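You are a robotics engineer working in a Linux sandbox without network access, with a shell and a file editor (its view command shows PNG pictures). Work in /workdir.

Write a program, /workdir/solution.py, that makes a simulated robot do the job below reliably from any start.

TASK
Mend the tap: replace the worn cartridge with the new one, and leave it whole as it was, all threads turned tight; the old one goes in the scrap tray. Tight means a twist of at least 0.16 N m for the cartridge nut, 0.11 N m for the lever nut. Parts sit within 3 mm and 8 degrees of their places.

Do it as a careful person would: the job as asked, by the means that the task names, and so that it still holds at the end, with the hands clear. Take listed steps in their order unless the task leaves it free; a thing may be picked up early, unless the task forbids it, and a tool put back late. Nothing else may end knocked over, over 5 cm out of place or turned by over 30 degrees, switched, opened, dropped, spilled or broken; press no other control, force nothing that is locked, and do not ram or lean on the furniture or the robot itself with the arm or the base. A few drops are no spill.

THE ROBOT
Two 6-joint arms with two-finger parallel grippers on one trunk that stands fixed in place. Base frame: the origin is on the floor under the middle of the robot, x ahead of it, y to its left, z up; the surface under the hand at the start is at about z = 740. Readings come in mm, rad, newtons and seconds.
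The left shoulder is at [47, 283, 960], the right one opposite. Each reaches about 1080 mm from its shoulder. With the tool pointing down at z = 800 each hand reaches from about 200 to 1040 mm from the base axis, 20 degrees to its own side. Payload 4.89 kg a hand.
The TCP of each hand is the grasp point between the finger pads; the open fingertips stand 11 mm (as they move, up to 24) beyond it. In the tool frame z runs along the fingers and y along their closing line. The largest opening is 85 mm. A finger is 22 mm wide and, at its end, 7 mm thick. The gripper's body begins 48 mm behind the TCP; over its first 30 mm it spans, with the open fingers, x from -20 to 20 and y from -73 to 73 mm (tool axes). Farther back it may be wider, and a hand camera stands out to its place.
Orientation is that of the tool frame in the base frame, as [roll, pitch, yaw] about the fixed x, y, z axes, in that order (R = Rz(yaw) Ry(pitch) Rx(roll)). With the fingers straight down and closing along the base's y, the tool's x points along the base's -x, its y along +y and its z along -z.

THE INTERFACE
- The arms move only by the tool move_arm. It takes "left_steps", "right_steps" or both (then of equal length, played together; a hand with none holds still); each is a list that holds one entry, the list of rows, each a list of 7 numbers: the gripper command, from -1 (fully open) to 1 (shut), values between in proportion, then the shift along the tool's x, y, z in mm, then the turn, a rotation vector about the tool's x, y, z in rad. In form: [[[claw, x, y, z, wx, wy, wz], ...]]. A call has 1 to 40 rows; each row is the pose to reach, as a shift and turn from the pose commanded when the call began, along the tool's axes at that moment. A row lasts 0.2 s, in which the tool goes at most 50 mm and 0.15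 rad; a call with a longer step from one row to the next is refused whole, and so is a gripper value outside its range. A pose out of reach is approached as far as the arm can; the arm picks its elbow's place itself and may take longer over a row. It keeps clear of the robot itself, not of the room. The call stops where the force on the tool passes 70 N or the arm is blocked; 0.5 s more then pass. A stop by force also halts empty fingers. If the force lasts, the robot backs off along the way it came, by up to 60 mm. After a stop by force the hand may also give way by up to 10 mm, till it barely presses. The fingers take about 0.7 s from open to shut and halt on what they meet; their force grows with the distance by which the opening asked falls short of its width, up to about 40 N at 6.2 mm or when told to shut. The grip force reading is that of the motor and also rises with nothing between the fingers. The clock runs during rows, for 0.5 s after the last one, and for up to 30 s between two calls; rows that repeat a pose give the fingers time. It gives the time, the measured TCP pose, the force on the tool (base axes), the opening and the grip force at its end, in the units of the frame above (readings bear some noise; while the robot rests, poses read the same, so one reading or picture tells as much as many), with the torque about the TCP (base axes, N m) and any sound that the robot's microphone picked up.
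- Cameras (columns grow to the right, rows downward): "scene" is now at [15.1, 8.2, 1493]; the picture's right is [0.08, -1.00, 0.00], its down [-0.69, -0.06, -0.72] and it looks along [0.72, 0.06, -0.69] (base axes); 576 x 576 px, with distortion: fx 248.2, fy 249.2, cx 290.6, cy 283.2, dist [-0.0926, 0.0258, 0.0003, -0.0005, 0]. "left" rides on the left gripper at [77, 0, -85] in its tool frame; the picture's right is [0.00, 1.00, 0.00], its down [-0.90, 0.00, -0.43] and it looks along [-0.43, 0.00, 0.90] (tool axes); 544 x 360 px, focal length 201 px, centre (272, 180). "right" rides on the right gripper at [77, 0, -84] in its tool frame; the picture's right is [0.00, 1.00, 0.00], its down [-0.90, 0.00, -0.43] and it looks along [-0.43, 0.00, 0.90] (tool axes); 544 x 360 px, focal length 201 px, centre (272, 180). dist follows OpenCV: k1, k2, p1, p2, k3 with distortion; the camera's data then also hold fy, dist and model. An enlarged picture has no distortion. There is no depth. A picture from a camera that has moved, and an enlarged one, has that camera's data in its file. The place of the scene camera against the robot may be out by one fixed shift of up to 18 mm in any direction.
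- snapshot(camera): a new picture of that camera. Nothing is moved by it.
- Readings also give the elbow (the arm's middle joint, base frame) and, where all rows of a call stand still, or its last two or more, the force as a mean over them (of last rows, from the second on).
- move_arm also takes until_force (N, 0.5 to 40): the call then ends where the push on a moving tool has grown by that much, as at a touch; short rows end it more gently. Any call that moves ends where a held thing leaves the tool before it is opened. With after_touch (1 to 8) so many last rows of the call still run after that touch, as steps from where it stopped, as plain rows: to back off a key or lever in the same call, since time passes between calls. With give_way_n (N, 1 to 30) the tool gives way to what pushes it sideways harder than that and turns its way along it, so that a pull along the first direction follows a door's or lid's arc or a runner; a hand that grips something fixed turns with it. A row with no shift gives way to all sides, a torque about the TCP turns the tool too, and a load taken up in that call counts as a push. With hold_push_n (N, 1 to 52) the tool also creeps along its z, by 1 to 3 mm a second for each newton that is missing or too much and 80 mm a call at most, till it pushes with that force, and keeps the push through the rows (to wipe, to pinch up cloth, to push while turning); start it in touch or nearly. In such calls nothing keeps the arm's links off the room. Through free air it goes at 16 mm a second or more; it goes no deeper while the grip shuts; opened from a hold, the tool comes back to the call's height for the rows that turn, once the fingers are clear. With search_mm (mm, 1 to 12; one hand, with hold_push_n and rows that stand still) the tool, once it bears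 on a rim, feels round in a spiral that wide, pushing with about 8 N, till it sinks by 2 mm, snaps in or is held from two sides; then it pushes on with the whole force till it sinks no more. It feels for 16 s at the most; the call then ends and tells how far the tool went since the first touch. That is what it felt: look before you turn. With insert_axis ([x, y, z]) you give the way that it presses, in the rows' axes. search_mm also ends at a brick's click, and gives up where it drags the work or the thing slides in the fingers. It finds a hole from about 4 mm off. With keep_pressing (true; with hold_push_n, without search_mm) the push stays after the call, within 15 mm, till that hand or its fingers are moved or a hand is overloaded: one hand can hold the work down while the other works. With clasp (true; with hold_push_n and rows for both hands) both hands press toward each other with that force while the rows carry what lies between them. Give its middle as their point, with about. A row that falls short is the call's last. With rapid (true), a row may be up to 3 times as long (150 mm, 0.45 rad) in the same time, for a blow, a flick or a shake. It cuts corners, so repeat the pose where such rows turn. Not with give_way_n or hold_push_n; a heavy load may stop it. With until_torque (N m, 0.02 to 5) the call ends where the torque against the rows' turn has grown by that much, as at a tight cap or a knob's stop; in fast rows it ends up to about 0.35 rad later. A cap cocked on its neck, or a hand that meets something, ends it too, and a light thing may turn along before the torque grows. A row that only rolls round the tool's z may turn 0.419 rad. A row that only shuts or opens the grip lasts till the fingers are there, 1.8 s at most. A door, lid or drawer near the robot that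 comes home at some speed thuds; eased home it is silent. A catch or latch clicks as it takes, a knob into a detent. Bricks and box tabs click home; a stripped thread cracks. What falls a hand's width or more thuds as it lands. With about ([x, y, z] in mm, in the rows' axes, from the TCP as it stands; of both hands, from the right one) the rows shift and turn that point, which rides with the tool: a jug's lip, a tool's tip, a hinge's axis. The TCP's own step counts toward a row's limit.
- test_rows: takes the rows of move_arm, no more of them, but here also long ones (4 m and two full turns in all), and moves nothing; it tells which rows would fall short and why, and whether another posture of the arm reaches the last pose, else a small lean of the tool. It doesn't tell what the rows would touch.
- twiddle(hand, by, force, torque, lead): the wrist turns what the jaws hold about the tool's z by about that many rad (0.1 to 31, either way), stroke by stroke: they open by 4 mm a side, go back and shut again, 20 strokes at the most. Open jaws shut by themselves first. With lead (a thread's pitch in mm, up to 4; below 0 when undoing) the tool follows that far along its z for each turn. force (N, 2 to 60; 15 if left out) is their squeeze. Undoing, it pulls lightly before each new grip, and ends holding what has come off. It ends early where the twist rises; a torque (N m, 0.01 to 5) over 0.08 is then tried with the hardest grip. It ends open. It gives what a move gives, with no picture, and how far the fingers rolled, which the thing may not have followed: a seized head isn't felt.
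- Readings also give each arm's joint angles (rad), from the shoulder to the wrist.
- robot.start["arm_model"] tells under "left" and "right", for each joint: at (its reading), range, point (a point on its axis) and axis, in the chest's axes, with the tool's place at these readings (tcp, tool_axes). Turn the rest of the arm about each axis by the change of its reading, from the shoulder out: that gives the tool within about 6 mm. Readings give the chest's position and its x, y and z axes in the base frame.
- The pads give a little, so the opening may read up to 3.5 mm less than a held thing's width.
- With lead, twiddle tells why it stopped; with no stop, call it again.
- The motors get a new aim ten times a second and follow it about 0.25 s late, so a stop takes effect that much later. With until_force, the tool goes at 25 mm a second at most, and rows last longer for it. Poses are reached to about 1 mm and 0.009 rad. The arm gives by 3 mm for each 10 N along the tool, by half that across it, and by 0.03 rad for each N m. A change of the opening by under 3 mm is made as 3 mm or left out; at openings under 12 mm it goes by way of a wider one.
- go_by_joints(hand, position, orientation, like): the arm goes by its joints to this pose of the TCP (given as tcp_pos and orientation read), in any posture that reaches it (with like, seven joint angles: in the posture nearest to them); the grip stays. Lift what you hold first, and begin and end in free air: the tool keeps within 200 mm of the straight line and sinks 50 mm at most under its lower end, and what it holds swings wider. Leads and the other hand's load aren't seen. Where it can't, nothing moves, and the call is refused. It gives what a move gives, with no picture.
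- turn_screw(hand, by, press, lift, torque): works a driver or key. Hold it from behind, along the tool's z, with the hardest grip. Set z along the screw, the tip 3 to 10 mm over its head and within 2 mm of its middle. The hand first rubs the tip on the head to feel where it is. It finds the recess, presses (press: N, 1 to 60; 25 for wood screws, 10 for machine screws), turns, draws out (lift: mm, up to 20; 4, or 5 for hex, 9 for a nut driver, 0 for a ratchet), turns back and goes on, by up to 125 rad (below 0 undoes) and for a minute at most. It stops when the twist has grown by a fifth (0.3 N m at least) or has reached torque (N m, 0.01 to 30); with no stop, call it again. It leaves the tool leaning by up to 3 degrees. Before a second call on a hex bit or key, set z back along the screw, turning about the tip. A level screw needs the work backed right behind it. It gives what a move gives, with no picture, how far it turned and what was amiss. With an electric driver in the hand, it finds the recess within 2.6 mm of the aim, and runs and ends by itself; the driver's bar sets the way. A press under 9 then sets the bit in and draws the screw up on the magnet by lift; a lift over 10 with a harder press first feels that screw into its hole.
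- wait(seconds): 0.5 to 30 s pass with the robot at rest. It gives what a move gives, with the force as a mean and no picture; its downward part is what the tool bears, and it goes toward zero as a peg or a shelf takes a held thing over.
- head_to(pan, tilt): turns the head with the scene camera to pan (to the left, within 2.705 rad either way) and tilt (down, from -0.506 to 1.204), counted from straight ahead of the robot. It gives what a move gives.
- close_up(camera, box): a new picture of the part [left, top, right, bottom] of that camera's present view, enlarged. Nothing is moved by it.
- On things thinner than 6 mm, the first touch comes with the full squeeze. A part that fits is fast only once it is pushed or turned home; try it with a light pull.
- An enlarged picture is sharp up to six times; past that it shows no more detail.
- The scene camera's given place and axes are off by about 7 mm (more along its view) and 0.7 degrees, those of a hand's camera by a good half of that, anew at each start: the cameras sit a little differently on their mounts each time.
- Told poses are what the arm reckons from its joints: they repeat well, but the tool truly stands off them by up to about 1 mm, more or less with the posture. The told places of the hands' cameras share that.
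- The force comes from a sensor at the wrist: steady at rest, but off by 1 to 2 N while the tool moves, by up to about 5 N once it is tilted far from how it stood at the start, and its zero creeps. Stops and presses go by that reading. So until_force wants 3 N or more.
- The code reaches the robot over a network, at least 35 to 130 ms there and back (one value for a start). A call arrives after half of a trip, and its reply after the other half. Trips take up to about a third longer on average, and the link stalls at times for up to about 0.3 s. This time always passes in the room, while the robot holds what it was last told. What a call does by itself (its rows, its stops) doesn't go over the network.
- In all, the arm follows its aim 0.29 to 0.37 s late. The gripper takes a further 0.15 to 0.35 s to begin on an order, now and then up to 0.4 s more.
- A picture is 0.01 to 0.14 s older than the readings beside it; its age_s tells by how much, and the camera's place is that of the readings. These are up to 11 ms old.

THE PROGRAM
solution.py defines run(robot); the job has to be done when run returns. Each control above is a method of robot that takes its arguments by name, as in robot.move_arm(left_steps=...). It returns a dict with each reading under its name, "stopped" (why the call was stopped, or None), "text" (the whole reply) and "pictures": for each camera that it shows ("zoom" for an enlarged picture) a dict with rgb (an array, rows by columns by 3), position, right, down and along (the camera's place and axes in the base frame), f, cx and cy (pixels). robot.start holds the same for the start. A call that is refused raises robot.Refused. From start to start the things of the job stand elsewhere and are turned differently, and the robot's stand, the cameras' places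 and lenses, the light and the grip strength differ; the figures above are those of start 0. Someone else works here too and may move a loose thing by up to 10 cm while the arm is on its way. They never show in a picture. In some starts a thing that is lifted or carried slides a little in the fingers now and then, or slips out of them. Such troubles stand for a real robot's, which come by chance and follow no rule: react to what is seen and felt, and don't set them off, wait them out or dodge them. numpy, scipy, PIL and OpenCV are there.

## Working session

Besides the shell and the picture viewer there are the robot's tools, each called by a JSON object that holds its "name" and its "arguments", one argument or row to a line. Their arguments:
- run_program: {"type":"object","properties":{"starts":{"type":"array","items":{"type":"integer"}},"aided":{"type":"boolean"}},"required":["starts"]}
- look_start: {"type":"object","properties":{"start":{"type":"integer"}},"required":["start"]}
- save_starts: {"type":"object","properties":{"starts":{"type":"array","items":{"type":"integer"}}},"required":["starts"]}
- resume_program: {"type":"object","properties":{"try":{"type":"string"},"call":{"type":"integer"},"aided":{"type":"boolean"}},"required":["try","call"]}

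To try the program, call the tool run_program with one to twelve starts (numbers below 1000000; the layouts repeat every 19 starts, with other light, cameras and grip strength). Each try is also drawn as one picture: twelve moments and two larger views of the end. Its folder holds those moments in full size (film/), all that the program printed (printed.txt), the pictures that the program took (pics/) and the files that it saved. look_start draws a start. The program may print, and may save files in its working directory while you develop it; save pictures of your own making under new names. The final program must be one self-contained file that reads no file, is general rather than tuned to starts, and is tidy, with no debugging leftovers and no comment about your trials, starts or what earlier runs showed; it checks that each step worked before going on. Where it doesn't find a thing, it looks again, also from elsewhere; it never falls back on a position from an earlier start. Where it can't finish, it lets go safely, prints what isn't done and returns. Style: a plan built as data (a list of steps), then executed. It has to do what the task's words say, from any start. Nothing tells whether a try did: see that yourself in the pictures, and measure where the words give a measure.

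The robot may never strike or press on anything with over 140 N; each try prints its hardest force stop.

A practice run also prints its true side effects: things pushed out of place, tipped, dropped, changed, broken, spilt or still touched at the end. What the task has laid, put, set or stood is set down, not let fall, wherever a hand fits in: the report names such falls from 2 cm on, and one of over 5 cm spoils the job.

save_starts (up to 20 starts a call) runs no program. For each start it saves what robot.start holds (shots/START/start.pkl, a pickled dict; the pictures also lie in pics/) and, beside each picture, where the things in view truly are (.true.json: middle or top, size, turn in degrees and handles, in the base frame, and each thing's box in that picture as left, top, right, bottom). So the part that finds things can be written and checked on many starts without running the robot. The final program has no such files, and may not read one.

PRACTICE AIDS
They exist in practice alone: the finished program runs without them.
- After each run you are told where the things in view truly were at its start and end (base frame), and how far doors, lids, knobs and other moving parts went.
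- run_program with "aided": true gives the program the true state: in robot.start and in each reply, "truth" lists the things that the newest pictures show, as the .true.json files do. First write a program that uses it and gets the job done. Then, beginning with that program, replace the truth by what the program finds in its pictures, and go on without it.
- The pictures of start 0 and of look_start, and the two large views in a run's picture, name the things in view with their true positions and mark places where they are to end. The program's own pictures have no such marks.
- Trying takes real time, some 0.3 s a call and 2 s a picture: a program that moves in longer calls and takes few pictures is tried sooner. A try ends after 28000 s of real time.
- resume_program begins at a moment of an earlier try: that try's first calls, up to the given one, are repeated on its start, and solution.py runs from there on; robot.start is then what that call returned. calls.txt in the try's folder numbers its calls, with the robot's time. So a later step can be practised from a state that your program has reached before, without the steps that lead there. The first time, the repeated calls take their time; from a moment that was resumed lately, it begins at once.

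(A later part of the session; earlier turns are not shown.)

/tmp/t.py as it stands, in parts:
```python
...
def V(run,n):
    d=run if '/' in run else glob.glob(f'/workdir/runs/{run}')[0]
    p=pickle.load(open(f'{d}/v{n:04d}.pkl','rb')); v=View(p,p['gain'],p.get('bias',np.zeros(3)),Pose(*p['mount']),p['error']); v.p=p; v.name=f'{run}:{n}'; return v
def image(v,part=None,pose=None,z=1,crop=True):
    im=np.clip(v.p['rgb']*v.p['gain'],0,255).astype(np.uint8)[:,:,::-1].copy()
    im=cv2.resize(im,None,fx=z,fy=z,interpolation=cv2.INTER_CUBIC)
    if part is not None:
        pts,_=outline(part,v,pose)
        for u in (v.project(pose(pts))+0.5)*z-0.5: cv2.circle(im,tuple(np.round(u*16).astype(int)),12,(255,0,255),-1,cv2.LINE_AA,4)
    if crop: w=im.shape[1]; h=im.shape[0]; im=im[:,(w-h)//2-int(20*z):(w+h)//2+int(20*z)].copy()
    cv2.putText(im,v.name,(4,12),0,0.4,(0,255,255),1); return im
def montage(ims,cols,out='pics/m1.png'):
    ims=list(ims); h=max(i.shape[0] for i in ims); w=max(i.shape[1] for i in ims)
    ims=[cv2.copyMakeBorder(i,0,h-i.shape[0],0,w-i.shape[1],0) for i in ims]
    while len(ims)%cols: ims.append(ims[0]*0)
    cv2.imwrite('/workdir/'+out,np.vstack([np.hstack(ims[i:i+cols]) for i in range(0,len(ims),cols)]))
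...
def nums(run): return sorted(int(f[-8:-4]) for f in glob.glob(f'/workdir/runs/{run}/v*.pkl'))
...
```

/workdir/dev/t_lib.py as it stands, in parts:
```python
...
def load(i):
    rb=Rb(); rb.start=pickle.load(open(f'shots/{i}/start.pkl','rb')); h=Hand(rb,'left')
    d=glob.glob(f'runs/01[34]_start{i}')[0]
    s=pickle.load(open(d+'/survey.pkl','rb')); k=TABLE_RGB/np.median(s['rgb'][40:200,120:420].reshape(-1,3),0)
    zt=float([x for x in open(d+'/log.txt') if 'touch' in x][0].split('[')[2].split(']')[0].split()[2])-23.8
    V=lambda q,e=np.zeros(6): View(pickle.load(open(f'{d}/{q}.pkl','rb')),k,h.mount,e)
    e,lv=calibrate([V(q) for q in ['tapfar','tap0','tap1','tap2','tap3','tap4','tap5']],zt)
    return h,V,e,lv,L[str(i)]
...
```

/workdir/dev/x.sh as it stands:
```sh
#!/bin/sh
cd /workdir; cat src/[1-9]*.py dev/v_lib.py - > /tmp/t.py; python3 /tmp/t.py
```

```bash
cd /workdir; cp dev/solution_035.py solution.py; cat dev/l.sh; grep -n "TROUBLE" runs/038_start132/log.txt | cut -c1-140 | head -12; cat dev/v_lib.py
```

```text
#!/bin/sh
# l.sh run from to [width]: compact log
awk -v a=$2 -v b=$3 '{n=substr($0,2,4)+0} n>=a && n<=b' /workdir/runs/$1/log.txt | grep -v '< spot\|> look_over\|> look_out\|< look_out\|> take_off\|TROUBLE \(pick_up\|take_off\|remove\|fit\|bring\|stand_up\|set_down\|lay_aside\|find\|scrap\|look_over\) ' | sed -E 's/ +/ /g; s/the commanded pose is now the measured one//; s/^\[ ?([0-9]+) [0-9.]+\]/\1/; s/\. ([0-9]+) \[[^]]*\]/.\1/; s/TRUE@[0-9]+//; s/ T -?[0-9.]+ / /; s/stopped in row [0-9]+ .left hand.://' | cut -c1-${4:-170}
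285:[ 201  361.3]    ! TROUBLE travel the hand was stopped on its way
286:[ 201  361.3]   ! TROUBLE bring the hand was stopped on its way
287:[ 201  361.3]  ! TROUBLE fit the hand was stopped on its way
309:[ 212  379.9]       ! TROUBLE grip the grip on the new cartridge failed
310:[ 212  379.9]      ! TROUBLE grip_on_tap the grip on the new cartridge failed
311:[ 212  379.9]     ! TROUBLE pull_off the grip on the new cartridge failed
312:[ 212  379.9]    ! TROUBLE take_off the grip on the new cartridge failed
313:[ 212  379.9]   ! TROUBLE remove the grip on the new cartridge failed
314:[ 212  379.9]  ! TROUBLE fit the grip on the new cartridge failed
338:[ 244  401.0]     ! TROUBLE close_in there is no room for the hand at the new cartridge
339:[ 244  401.0]    ! TROUBLE pick_up there is no room for the hand at the new cartridge
340:[ 244  401.0]   ! TROUBLE bring there is no room for the hand at the new cartridge
import pickle,glob,json,sys,re
np.set_printoptions(precision=2,suppress=True,linewidth=180)
PARTS={p.name:p for p in (LEVER_NUT,LEVER,DOME,CARTRIDGE_NUT,WORN,NEW)}
def V(run,n):
    d=run if '/' in run else glob.glob(f'/workdir/runs/{run}')[0]
    p=pickle.load(open(f'{d}/v{n:04d}.pkl','rb')); v=View(p,p['gain'],p.get('bias',np.zeros(3)),Pose(*p['mount']),p['error']); v.p=p; v.name=f'{run}:{n}'; return v
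def image(v,part=None,pose=None,z=1,crop=True):
    im=np.clip(v.p['rgb']*v.p['gain'],0,255).astype(np.uint8)[:,:,::-1].copy()
    im=cv2.resize(im,None,fx=z,fy=z,interpolation=cv2.INTER_CUBIC)
    if part is not None:
        pts,_=outline(part,v,pose)
        for u in (v.project(pose(pts))+0.5)*z-0.5: cv2.circle(im,tuple(np.round(u*16).astype(int)),12,(255,0,255),-1,cv2.LINE_AA,4)
    if crop: w=im.shape[1]; h=im.shape[0]; im=im[:,(w-h)//2-int(20*z):(w+h)//2+int(20*z)].copy()
    cv2.putText(im,v.name,(4,12),0,0.4,(0,255,255),1); return im
def montage(ims,cols,out='pics/m1.png'):
    ims=list(ims); h=max(i.shape[0] for i in ims); w=max(i.shape[1] for i in ims)
    ims=[cv2.copyMakeBorder(i,0,h-i.shape[0],0,w-i.shape[1],0) for i in ims]
    while len(ims)%cols: ims.append(ims[0]*0)
    cv2.imwrite('/workdir/'+out,np.vstack([np.hstack(ims[i:i+cols]) for i in range(0,len(ims),cols)]))
def samples(runs=('023_start42','023_start46','022_start38','022_start46')):
    S=[]
    for d in runs:
        for l in open(f'/workdir/runs/{d}/log.txt'):
            if 'SAMPLE' in l:
                n,r=l.split('SAMPLE ')[1].split(' | '); r=r.split(); S.append((d,PARTS[n],int(r[0]),int(r[1]),round(int(r[2])/90)))
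    return S
def truth(v,part):
    return next((t for t in v.p['truth'] if t['name']=={'lever':'mixer lever'}.get(part.name,part.name)),None)
def centre(d,part,a,b):
    for n in (b,a):
        t=truth(V(d,n),part)
        if t: return np.array(t['centre'],float)
    return np.array(V(d,b).p['point'])
def bench_of(v):
    b=v.p['bench']; B=Bench(); B.level=v.p['level']; B.grid[...,2]=B.level
    B.tap=b['tap'] and Pose(**b['tap']); B.tray=b['tray'] and Pose(**b['tray']); B.fitted=[PARTS[n] for n in b['fitted']]
    B.loose={PARTS[k]:Pose(**q) for k,q in b['loose'].items()}; B.bare=np.unpackbits(b['bare'])[:201*201].reshape(201,201)>0
    hull=cv2.convexHull(cv2.findNonZero(B.bare.astype(np.uint8))); B.inland=B.distances(cv2.fillConvexPoly(np.zeros(B.bare.shape,np.uint8),hull,1))
    return B
def nums(run): return sorted(int(f[-8:-4]) for f in glob.glob(f'/workdir/runs/{run}/v*.pkl'))
```

```bash
cd /workdir; dev/l.sh 038_start132 195 250 170; ls runs/038_start132/v02[0-5]*.pkl | xargs -n1 basename | tr '\n' ' '
```

```text
195 .15 {'until_force': 6} -> [626.8, -90.3, 811.6] F [-0.1, -0.6, 0.3] w 28.4 q 0.532 
195 > grip new cartridge 8
196 .2 -> [626.7, -90.2, 810.3] F [-0.2, -0.5, 0.4] w 8.3 q 0.532 
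196 > take new cartridge P([ 0.43 0. 70.1 ] y-0.0 t0.1)
196 > see_held P([ 0.43 0. 70.1 ] y-0.0 t0.1)
197 HELD new cartridge true-believed [ 0.59 0.08 -0.2 ] tilt 0 dyaw 1.4
197 < fit_held new cartridge V197 P([ 0.43 0. 70.1 ] y-0.0 t0.1) = [P([-0.72 -0.1 70.53] y-0.0 t0.6),0.47]  c[627.0, -90.0, 778.0] z[740.0, 816.0] y90.0 tilt0
197 < see_held = [P([-0.72 -0.1 70.53] y-0.0 t0.6),0.47,0.66] 
197 > lift 20
198 .4 -> [625.8, -90.4, 831.2] F [0.1, -0.7, -0.5] w 8.0 q 0.532 
198 > travel P([700.24 99.5 953.3 ] y1.2 t0.1)
199 .5 -> [626.2, -89.9, 950.9] F [-0.2, -0.3, -0.2] w 8.0 q 0.532 
200 .8 -> [700.6, 99.2, 953.1] F [-0.6, -0.3, 0.0] w 0.0 q 0.295  the held thing left the tool;  
201 .4 -> [700.8, 99.3, 983.6] F [-0.5, -0.5, -0.2] w 0.0 q 0.295 
201 ! TROUBLE travel the hand was stopped on its way
201 > take_stock 
202 .2 -> [700.8, 99.3, 983.4] F [-0.5, -0.4, -0.2] w 0.0 q 0.295 
202 > let_go 
203 .2 -> [700.8, 99.3, 983.4] F [-0.6, -0.8, 0.1] w 26.0 q 0.295 
204 .6 -> [700.6, 99.3, 1027.4] F [-0.2, -0.8, -0.4] w 26.0 q 0.295 
204 > fit new cartridge
204 > remove new cartridge
204 > pull_off new cartridge
204 > grip_on_tap new cartridge P([699.95 99.61 913.4 ] y1.2 t0.0)
204 > travel P([699.95 99.61 958.2 ] y1.2 t0.0)
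205 .4 -> [699.5, 99.5, 957.7] F [-0.4, -0.4, 0.7] w 26.0 q 0.295 
206 .2 -> [699.6, 99.5, 957.9] F [-0.4, -0.4, 0.5] w 26.0 q 0.295 
207 .2 -> [699.6, 99.5, 957.9] F [-0.2, -0.7, 0.6] w 21.9 q 0.295 
208 .2 -> [699.6, 99.5, 950.8] F [-0.6, -0.7, 0.3] w 21.9 q 0.295 
208 > reach_round new cartridge P([699.95 99.61 913.4 ] y1.2 t0.0)
209 .11 {'until_force': 6} -> [699.9, 99.4, 913.0] F [0.0, -0.7, 0.5] w 21.9 q 0.295 
209 > grip new cartridge
210 .2 -> [700.0, 99.3, 913.0] F [-0.2, -0.8, 0.5] w 0.0 q 0.295 
211 .2 -> [700.0, 99.3, 913.0] F [-0.4, -0.7, 0.3] w 28.1 q 0.295 
212 .10 -> [700.4, 99.3, 999.2] F [-0.2, -0.7, -0.2] w 28.1 q 0.295 
212 ! TROUBLE grip the grip on the new cartridge failed
212 ! TROUBLE grip_on_tap the grip on the new cartridge failed
212 ! TROUBLE pull_off the grip on the new cartridge failed
212 > take_stock 
212 > fit new cartridge
212 > bring new cartridge
212 > pick_up new cartridge
213 .2 -> [700.4, 99.2, 999.2] F [-0.1, -0.8, -0.1] w 85.2 q 0.295 
213 > find new cartridge
213 > travel P([700.51 99.34 981.2 ] y-0.0 t0.0)
214 .2 -> [701.4, 99.2, 981.0] F [-0.5, -0.8, 0.4] w 85.2 q 0.278 
215 .2 -> [700.5, 99.3, 981.3] F [-0.2, -0.5, 0.6] w 85.2 q 0.278 
216 MOVED new cartridge [-120.51 -43.34 -42.2 ] tilt 90 yaw -110.0 tcp [700.5 99.3 981.3]
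216 > travel P([ 520. 120. 1250.2] y-0.0 t11.5)
217 .12 -> [519.1, 120.0, 1249.8] F [0.2, -0.8, 0.2] w 85.2 q 0.36 
218 .2 -> [520.0, 119.9, 1250.0] F [0.0, -0.9, 0.0] w 85.2 q 0.36 
240 > travel P([586.25 55.25 965.2 ] y-0.0 t0.0)
241 .11 -> [585.4, 55.4, 964.6] F [-0.4, -0.7, 0.7] w 85.2 q 0.394 
242 .2 -> [586.4, 55.2, 965.7] F [-0.4, -0.7, 0.3] w 85.2 q 0.394 
244 < recognise new cartridge V244 P([586.25 55.25 740.2 ] y165.0 t0.0) = [P([614.9 44.2 752.7] y161.8 t90.0),0.58]  c[580.0, 56.0, 752.0] z[736.0, 769.0] y-110.0 tilt90
244 < find = True  c[580.0, 56.0, 752.0] z[736.0, 769.0] y-110.0 tilt90
244 > close_in new cartridge True
244 ! TROUBLE close_in there is no room for the hand at the new cartridge
244 > take_stock 
244 > fit new cartridge
244 > bring new cartridge
244 > pick_up new cartridge
245 .2 -> [586.4, 55.2, 965.6] F [-0.4, -0.6, 0.1] w 85.2 q 0.394 
245 > find new cartridge
245 > travel P([578.81 56.1 965.2 ] y-0.0 t0.0)
246 .2 -> [578.7, 56.5, 965.5] F [0.3, -0.9, 0.3] w 85.2 q 0.396 
247 .2 -> [578.8, 56.5, 965.6] F [0.3, -1.1, 0.4] w 85.2 q 0.396 
249 < recognise new cartridge V249 P([585.31 56.1 740.2 ] y165.0 t0.0) = [P([613.45 44.79 752.7 ] y161.9 t90.0),0.57]  c[580.0, 56.0, 752.0] z[736.0, 769.0] y-110.0 tilt9
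249 < find = True  c[580.0, 56.0, 752.0] z[736.0, 769.0] y-110.0 tilt90
249 > close_in new cartridge True
249 ! TROUBLE close_in there is no room for the hand at the new cartridge
249 > take_stock 
249 > fit new cartridge
249 > bring new cartridge
249 > pick_up new cartridge
250 .2 -> [578.8, 56.5, 965.6] F [0.2, -0.8, 0.2] w 85.2 q 0.396 
250 > find new cartridge
250 > travel P([577.32 56.58 965.2 ] y-0.0 t0.0)
v0216.pkl v0219.pkl v0220.pkl v0221.pkl v0222.pkl v0223.pkl v0224.pkl v0225.pkl v0226.pkl v0227.pkl v0228.pkl v0229.pkl v0230.pkl v0231.pkl v0232.pkl v0233.pkl v0234.pkl v0235.pkl v0236.pkl v0237.pkl v0238.pkl v0239.pkl v0240.pkl v0243.pkl v0244.pkl v0248.pkl v0249.pkl v0252.pkl v0253.pkl v0256.pkl v0257.pkl v0258.pkl v0259.pkl 
```

```bash
cd /workdir; dev/l.sh 034_start105 0 2000 150 | grep -n "TROUBLE\|recognise" | grep -i "new" | tail -12 | cut -c1-220; echo;  dev/l.sh 034_start109 0 2000 150 | grep -n "TROUBLE\|recognise" | grep -i "new" | tail -12 | cut -c1-220; dev/x.sh <<'EOF'
ims=[image(V('038_start132',n),crop=False) for n in (216,243)]
for r in ('034_start105','034_start109','034_start108','034_start129'):
    ns=nums(r); print(r,ns[-8:])
montage(ims,2)
EOF
```

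```text
662:600 < recognise new cartridge V600 P([716.25 -52. 740.1 ] y-90.0 t0.0) = [P([714.74 -15.67 752.6 ] y-86.6 t90.0),0.60]  c[716.0, -53.0, 752.0] z[735.0
675:613 < recognise new cartridge V613 P([721.84 -43.48 740.1 ] y-0.0 t0.0) = [P([718.88 -16.91 752.6 ] y-87.0 t90.0),0.59]  c[716.0, -53.0, 752.0] z[735.
681:616 < recognise new cartridge V616 P([717.03 -53.74 740.1 ] y-86.9 t0.0) = [P([715.89 -15.6 752.6 ] y-88.1 t90.0),0.73]  c[716.0, -53.0, 752.0] z[735.
688:620 ! TROUBLE reach_round the fingers did not get round the new cartridge
698:625 < recognise new cartridge V625 P([717.15 -50.32 740.1 ] y-90.0 t0.0) = [P([714.6 -15.61 752.6 ] y-86.7 t90.0),0.64]  c[716.0, -53.0, 752.0] z[735.
705:649 < recognise new cartridge V649 P([719.5 -52. 740.1] y-90.0 t0.0) = [P([714.92 -15.69 752.6 ] y-86.7 t90.0),0.57]  c[716.0, -53.0, 752.0] z[735.0, 
712:673 < recognise new cartridge V673 P([719.5 -52. 740.1] y-90.0 t0.0) = [P([714.89 -15.38 752.6 ] y-86.7 t90.0),0.60]  c[716.0, -53.0, 752.0] z[735.0, 
719:697 < recognise new cartridge V697 P([716.25 -48.75 740.1 ] y-90.0 t0.0) = [P([714.51 -15.68 752.6 ] y-86.7 t90.0),0.71]  c[716.0, -53.0, 752.0] z[735
726:721 < recognise new cartridge V721 P([716.25 -48.75 740.1 ] y-90.0 t0.0) = [P([714.81 -16.06 752.6 ] y-86.8 t90.0),0.68]  c[716.0, -53.0, 752.0] z[735
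739:734 < recognise new cartridge V734 P([722.59 -44.48 740.1 ] y-0.0 t0.0) = [P([718.67 -16.98 752.6 ] y-87.0 t90.0),0.68]  c[716.0, -53.0, 752.0] z[735.
745:737 < recognise new cartridge V737 P([716.69 -53.62 740.1 ] y-86.7 t0.0) = [P([715.85 -15.45 752.6 ] y-88.1 t90.0),0.72]  c[716.0, -53.0, 752.0] z[735
752:741 ! TROUBLE reach_round the fingers did not get round the new cartridge

1078:994 < recognise new cartridge V994 P([603.7 -66.37 740.3 ] y-72.1 t0.0) = [P([590.36 -28.04 752.8 ] y-72.7 t90.0),0.67]  c[601.0, -65.0, 752.0] z[736.
1088:1000 ! TROUBLE grip the grip on the new cartridge failed
1098:1005 < recognise new cartridge V1005 P([604.94 -61.06 740.3 ] y-75.0 t0.0) = [P([591.02 -28.11 752.8 ] y-70.6 t90.0),0.60]  c[603.0, -64.0, 752.0] z[7
1105:1035 < recognise new cartridge V1035 P([605.75 -65. 740.3 ] y-75.0 t0.0) = [P([592.05 -27.78 752.8 ] y-72.8 t90.0),0.56]  c[603.0, -64.0, 752.0] z[735
1112:1065 < recognise new cartridge V1065 P([605.75 -65. 740.3 ] y-75.0 t0.0) = [P([592.65 -27.97 752.8 ] y-73.3 t90.0),0.60]  c[603.0, -64.0, 752.0] z[735
1119:1095 < recognise new cartridge V1095 P([605.75 -61.75 740.3 ] y-75.0 t0.0) = [P([592.33 -27.83 752.8 ] y-72.8 t90.0),0.71]  c[603.0, -64.0, 752.0] z[7
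1126:1125 < recognise new cartridge V1125 P([605.75 -65. 740.3 ] y-75.0 t0.0) = [P([592.03 -27.94 752.8 ] y-73.0 t90.0),0.67]  c[603.0, -64.0, 752.0] z[735
1130:1129 < recognise new cartridge V1129 P([614.09 -59.4 740.3 ] y-0.0 t0.0) = [P([594.35 -29.34 752.8 ] y-72.6 t90.0),0.71]  c[603.0, -64.0, 752.0] z[735
1140:1139 < recognise new cartridge V1139 P([599.34 -58.71 740.3 ] y-0.0 t0.0) = [P([594.08 -27.55 752.8 ] y-72.4 t90.0),0.74]  c[603.0, -64.0, 752.0] z[73
1141:1140 < recognise new cartridge V1140 P([599.18 -59.21 740.3 ] y-0.0 t0.0) = [P([594.06 -27.5 752.8 ] y-72.4 t90.0),0.76]  c[603.0, -64.0, 752.0] z[735
1147:1143 < recognise new cartridge V1143 P([605.59 -63.76 740.3 ] y-72.4 t0.0) = [P([592.18 -27.43 752.8 ] y-72.3 t90.0),0.83]  c[603.0, -64.0, 752.0] z[7
1157:1149 ! TROUBLE grip the grip on the new cartridge failed
034_start105 [721, 724, 727, 730, 733, 734, 737, 745]
034_start109 [1129, 1132, 1135, 1138, 1139, 1140, 1143, 1153]
034_start108 [2171, 2174, 2175, 2178, 2181, 2182, 2186, 2190]
034_start129 [884, 885, 886, 889, 892, 895, 898, 902]
```

View /workdir/pics/m1.png

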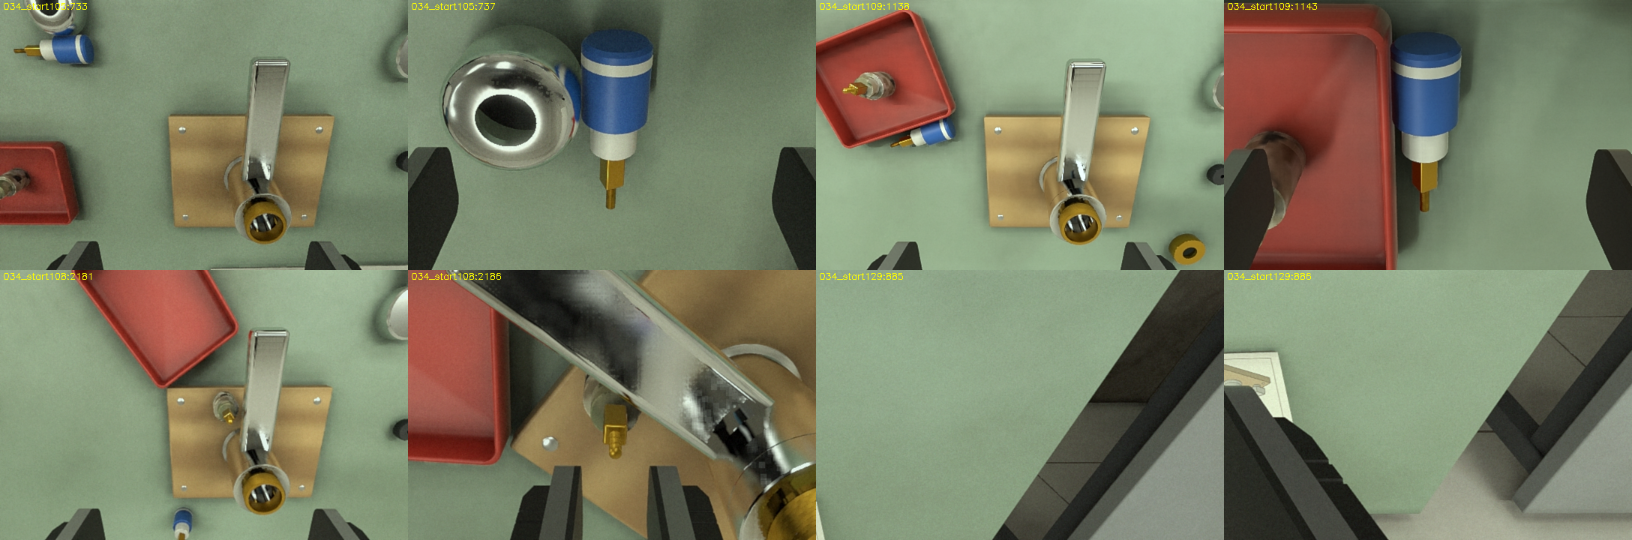

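```bash
cd /workdir; dev/l.sh 034_start105 614 622 150; echo; dev/l.sh 034_start109 995 1001 150; dev/x.sh <<'EOF'
ims=[image(V(r,n),crop=False) for r,n in (('034_start105',733),('034_start105',737),('034_start109',1138),('034_start109',1143),('034_start108',2181),('034_start108',2186),('034_start129',885),('034_start129',886))]
montage([cv2.resize(i,(408,270)) for i in ims],4)
EOF
```

```text
614 .14 -> [717.3, -33.0, 812.5] F [-0.7, -0.8, -0.5] w 85.1 q -1.082 
615 .2 -> [715.9, -33.9, 813.1] F [0.0, -0.1, -0.8] w 85.1 q -1.079 
616 < recognise new cartridge V616 P([717.03 -53.74 740.1 ] y-86.9 t0.0) = [P([715.89 -15.6 752.6 ] y-88.1 t90.0),0.73]  c[716.0, -53.0, 752.0] z[735.
617 .2 -> [715.9, -33.8, 813.0] F [-0.1, -0.7, -0.9] w 33.6 q -1.079 
617 < close_in = P([716.49 -33.59 770.41] y-88.1 t0.0)  c[716.0, -53.0, 752.0] z[735.0, 769.0] y1.0 tilt90
618 .2 -> [716.9, -34.0, 812.9] F [-0.3, -0.8, -0.6] w 33.6 q -1.103 
618 > reach_round new cartridge P([716.49 -33.59 770.41] y-88.1 t0.0) 12.50
619 .12 {'until_force': 6} -> [716.9, -33.3, 791.4] F [-0.4, -0.4, -0.3] w 33.6 q -1.103  the force on the tool changed by as much as was asked; the c
620 .9 -> [716.7, -32.9, 867.2] F [-0.3, -0.7, -0.7] w 33.6 q -1.103 
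620 ! TROUBLE reach_round the fingers did not get round the new cartridge
620 > take_stock 
620 > fit new cartridge
620 > bring new cartridge
620 > pick_up new cartridge
621 .2 -> [716.7, -33.0, 867.3] F [-0.4, -0.5, -0.6] w 85.1 q -1.103 
621 > find new cartridge
621 > travel P([717.15 -53.57 965.1 ] y-0.0 t0.0)
622 .14 -> [716.8, -53.8, 964.5] F [-0.3, -0.1, -0.6] w 85.1 q 0.461 

995 .2 -> [597.1, -46.8, 813.7] F [0.4, 0.4, 1.2] w 34.4 q -0.733 
995 < close_in = P([595.73 -45.22 770.61] y-72.7 t0.0)  c[601.0, -65.0, 752.0] z[736.0, 769.0] y-164.0 tilt90
996 .2 -> [595.8, -45.0, 813.7] F [0.6, 0.4, 0.6] w 34.4 q -0.744 
996 > reach_round new cartridge P([595.73 -45.22 770.61] y-72.7 t0.0) 12.50
997 .12 {'until_force': 6} -> [595.7, -45.0, 770.1] F [0.4, 0.6, 1.0] w 34.4 q -0.744 
997 > grip new cartridge 25.00
998 .2 -> [595.7, -45.0, 770.1] F [0.3, 0.4, 0.7] w 27.6 q -0.744 
999 .2 -> [595.7, -45.0, 770.1] F [0.2, 0.5, 1.0] w 45.6 q -0.744 
1000 .10 -> [595.7, -44.8, 855.7] F [0.7, 0.5, 0.1] w 45.6 q -0.744 
1000 ! TROUBLE grip the grip on the new cartridge failed
1000 > take_stock 
1000 > fit new cartridge
1000 > bring new cartridge
1000 > pick_up new cartridge
1001 .2 -> [595.7, -44.8, 855.7] F [0.5, 0.4, 0.2] w 85.2 q -0.744 
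1001 > find new cartridge
1001 > travel P([601.69 -64.31 965.3 ] y-0.0 t0.0)
```

View /workdir/pics/m1.png

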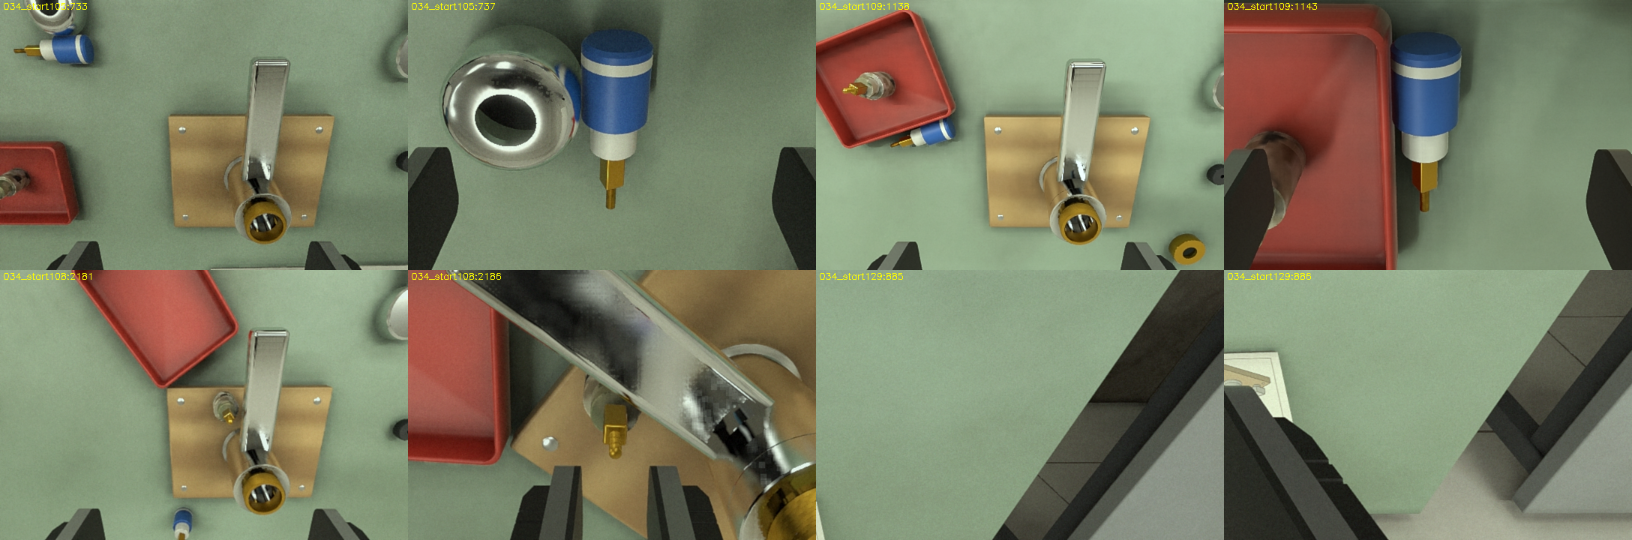

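```bash
cd /workdir; dev/l.sh 034_start108 2181 2192 140 | cut -c1-200; grep "TROUBLE \(reach_round\|grip\|close_in\|find\|travel\|lift\|set_down\) " runs/034_start108/log.txt | cut -c1-110 | tail -12; grep -n "recognise worn" runs/034_start108/log.txt | cut -c1-230 | awk 'NR<=8'; echo; grep -n "MOVED\|TROUBLE \(travel\|lift\)" runs/034_start129/log.txt | cut -c1-160 | tail -5
```

```text
2182 < recognise worn cartridge V2182 P([796.47 175.67 755.6 ] y-0.0 t0.0) = [P([796.3 176.7 755.6] y2.0 t0.0),0.26]  c[796.0, 173.0, 796.0]
2182 < find = False  c[796.0, 173.0, 796.0] z[758.0, 834.0] y-55.0 tilt0
2182 > close_in worn cartridge False
2183 .2 -> [800.6, 151.4, 980.2] F [-0.8, 0.0, 0.8] w 17.6 q 0.173 
2183 > travel P([796.19 171.69 879.6 ] y-51.2 t0.0)
2184 .9 -> [796.1, 172.2, 879.2] F [-0.7, 1.0, 1.4] w 17.6 q -0.738 
2185 .2 -> [796.1, 172.1, 879.3] F [-0.7, 1.3, 1.3] w 17.6 q -0.738 
2186 < recognise worn cartridge V2186 P([796.19 171.69 755.6 ] y38.8 t0.0) = [P([769.09 203.76 768.1 ] y-47.1 t90.0),0.45]  c[796.0, 173.0, 
2186 ! TROUBLE close_in there is no room for the hand at the worn cartridge
2186 > take_stock 
2186 > withdraw 
2187 .2 -> [796.2, 172.2, 880.7] F [-0.3, 0.5, 1.8] w 85.1 q -0.742 
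2187 > travel P([ 520. 120. 1249.6] y-0.0 t11.5)
2188 .17 -> [519.6, 120.8, 1250.0] F [0.6, 0.7, 2.3] w 85.1 q 0.353 
2189 .2 -> [519.8, 120.7, 1249.8] F [0.6, 0.1, 2.3] w 85.1 q 0.351 
[  94  150.3]     ! TROUBLE travel the hand was stopped on its way
[  94  150.3]    ! TROUBLE set_down the hand was stopped on its way
[ 226  406.9]     ! TROUBLE travel (injected)
[ 226  406.9]    ! TROUBLE set_down (injected)
[ 261  464.7]     ! TROUBLE travel (injected)
[ 440  614.5]     ! TROUBLE close_in the worn cartridge is no longer where it was seen
[ 740  872.7]     ! TROUBLE reach_round the fingers did not get round the worn cartridge
[1024 1113.9]     ! TROUBLE close_in the worn cartridge is no longer where it was seen
[1303 1354.0]     ! TROUBLE grip the grip on the worn cartridge failed
[1597 1622.5]     ! TROUBLE reach_round the fingers did not get round the worn cartridge
[1894 1878.1]     ! TROUBLE grip the grip on the worn cartridge failed
[2186 2126.0]     ! TROUBLE close_in there is no room for the hand at the worn cartridge
445:[ 268  472.3]   < recognise worn cartridge V268 P([799.16 175.19 755.6 ] y-0.0 t0.0) = [P([822.84 194.   768.1 ] y-135.4 t90.0),0.26] TRUE@472 c[796.0, 173.0, 796.0] z[758.0, 834.0] y-55.0 tilt0
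446:[ 269  472.3]   < recognise worn cartridge V269 P([822.48 147.55 755.6 ] y90.0 t0.0) = [P([767.65 134.78 768.1 ] y38.3 t90.0),0.29] TRUE@472 c[796.0, 173.0, 796.0] z[758.0, 834.0] y-55.0 tilt0
456:[ 295  491.5]   < recognise worn cartridge V295 P([610.18 234.   739.6 ] y-0.0 t0.0) = [P([573.92 229.09 752.1 ] y17.2 t90.0),0.18] TRUE@492 c[796.0, 173.0, 796.0] z[758.0, 834.0] y-55.0 tilt0
461:[ 299  496.0]   < recognise worn cartridge V299 P([799.09 174.   755.6 ] y-0.0 t0.0) = [P([798.64 175.1  755.6 ] y-3.7 t0.0),0.37] TRUE@496 c[796.0, 173.0, 796.0] z[758.0, 834.0] y-55.0 tilt0
471:[ 325  514.7]   < recognise worn cartridge V325 P([607.82 240.18 739.6 ] y-0.0 t0.0) = [P([574.97 223.86 752.1 ] y25.1 t90.0),0.16] TRUE@515 c[796.0, 173.0, 796.0] z[758.0, 834.0] y-55.0 tilt0
476:[ 329  519.7]   < recognise worn cartridge V329 P([795.02 168.59 755.6 ] y-0.0 t0.0) = [P([794.96 168.63 755.6 ] y0.7 t0.0),0.26] TRUE@520 c[796.0, 173.0, 796.0] z[758.0, 834.0] y-55.0 tilt0
486:[ 355  537.8]   < recognise worn cartridge V355 P([610.18 246.   739.6 ] y-0.0 t0.0) = [P([572.49 243.67 752.1 ] y-5.0 t90.0),0.18] TRUE@538 c[796.0, 173.0, 796.0] z[758.0, 834.0] y-55.0 tilt0
487:[ 356  537.8]   < recognise worn cartridge V356 P([611.   233.73 739.6 ] y-0.0 t0.0) = [P([572.28 235.86 752.1 ] y7.2 t90.0),0.17] TRUE@538 c[796.0, 173.0, 796.0] z[758.0, 834.0] y-55.0 tilt0

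130:[ 111  182.2]     ! TROUBLE travel (injected)
148:[ 118  191.5]     MOVED mixer lever [ 8.82 24.06  0.6 ] tilt 180 yaw 156.0 tcp [580.5 269.7 964.3]
```

```bash
cd /workdir; python3 - <<'EOF'
import json,glob
from PIL import Image, ImageDraw
fs=[f for f in sorted(glob.glob('/workdir/runs/035_start132/pics/*_zoom.json')) if 225<=int(f[-13:-10])<=430]
m=Image.new('RGB',(1620,180*((len(fs)+5)//6)))
for i,f in enumerate(fs):
    d=json.load(open(f)); im=Image.open(f[:-4]+'png').resize((270,180)); ImageDraw.Draw(im).text((3,3),f[-13:-10]+str([round(x) for x in d['position']]),fill=(255,255,0)); m.paste(im,((i%6)*270,(i//6)*180))
m.save('/workdir/pics/m1.png'); print(len(fs))
EOF
```

```text
28
```

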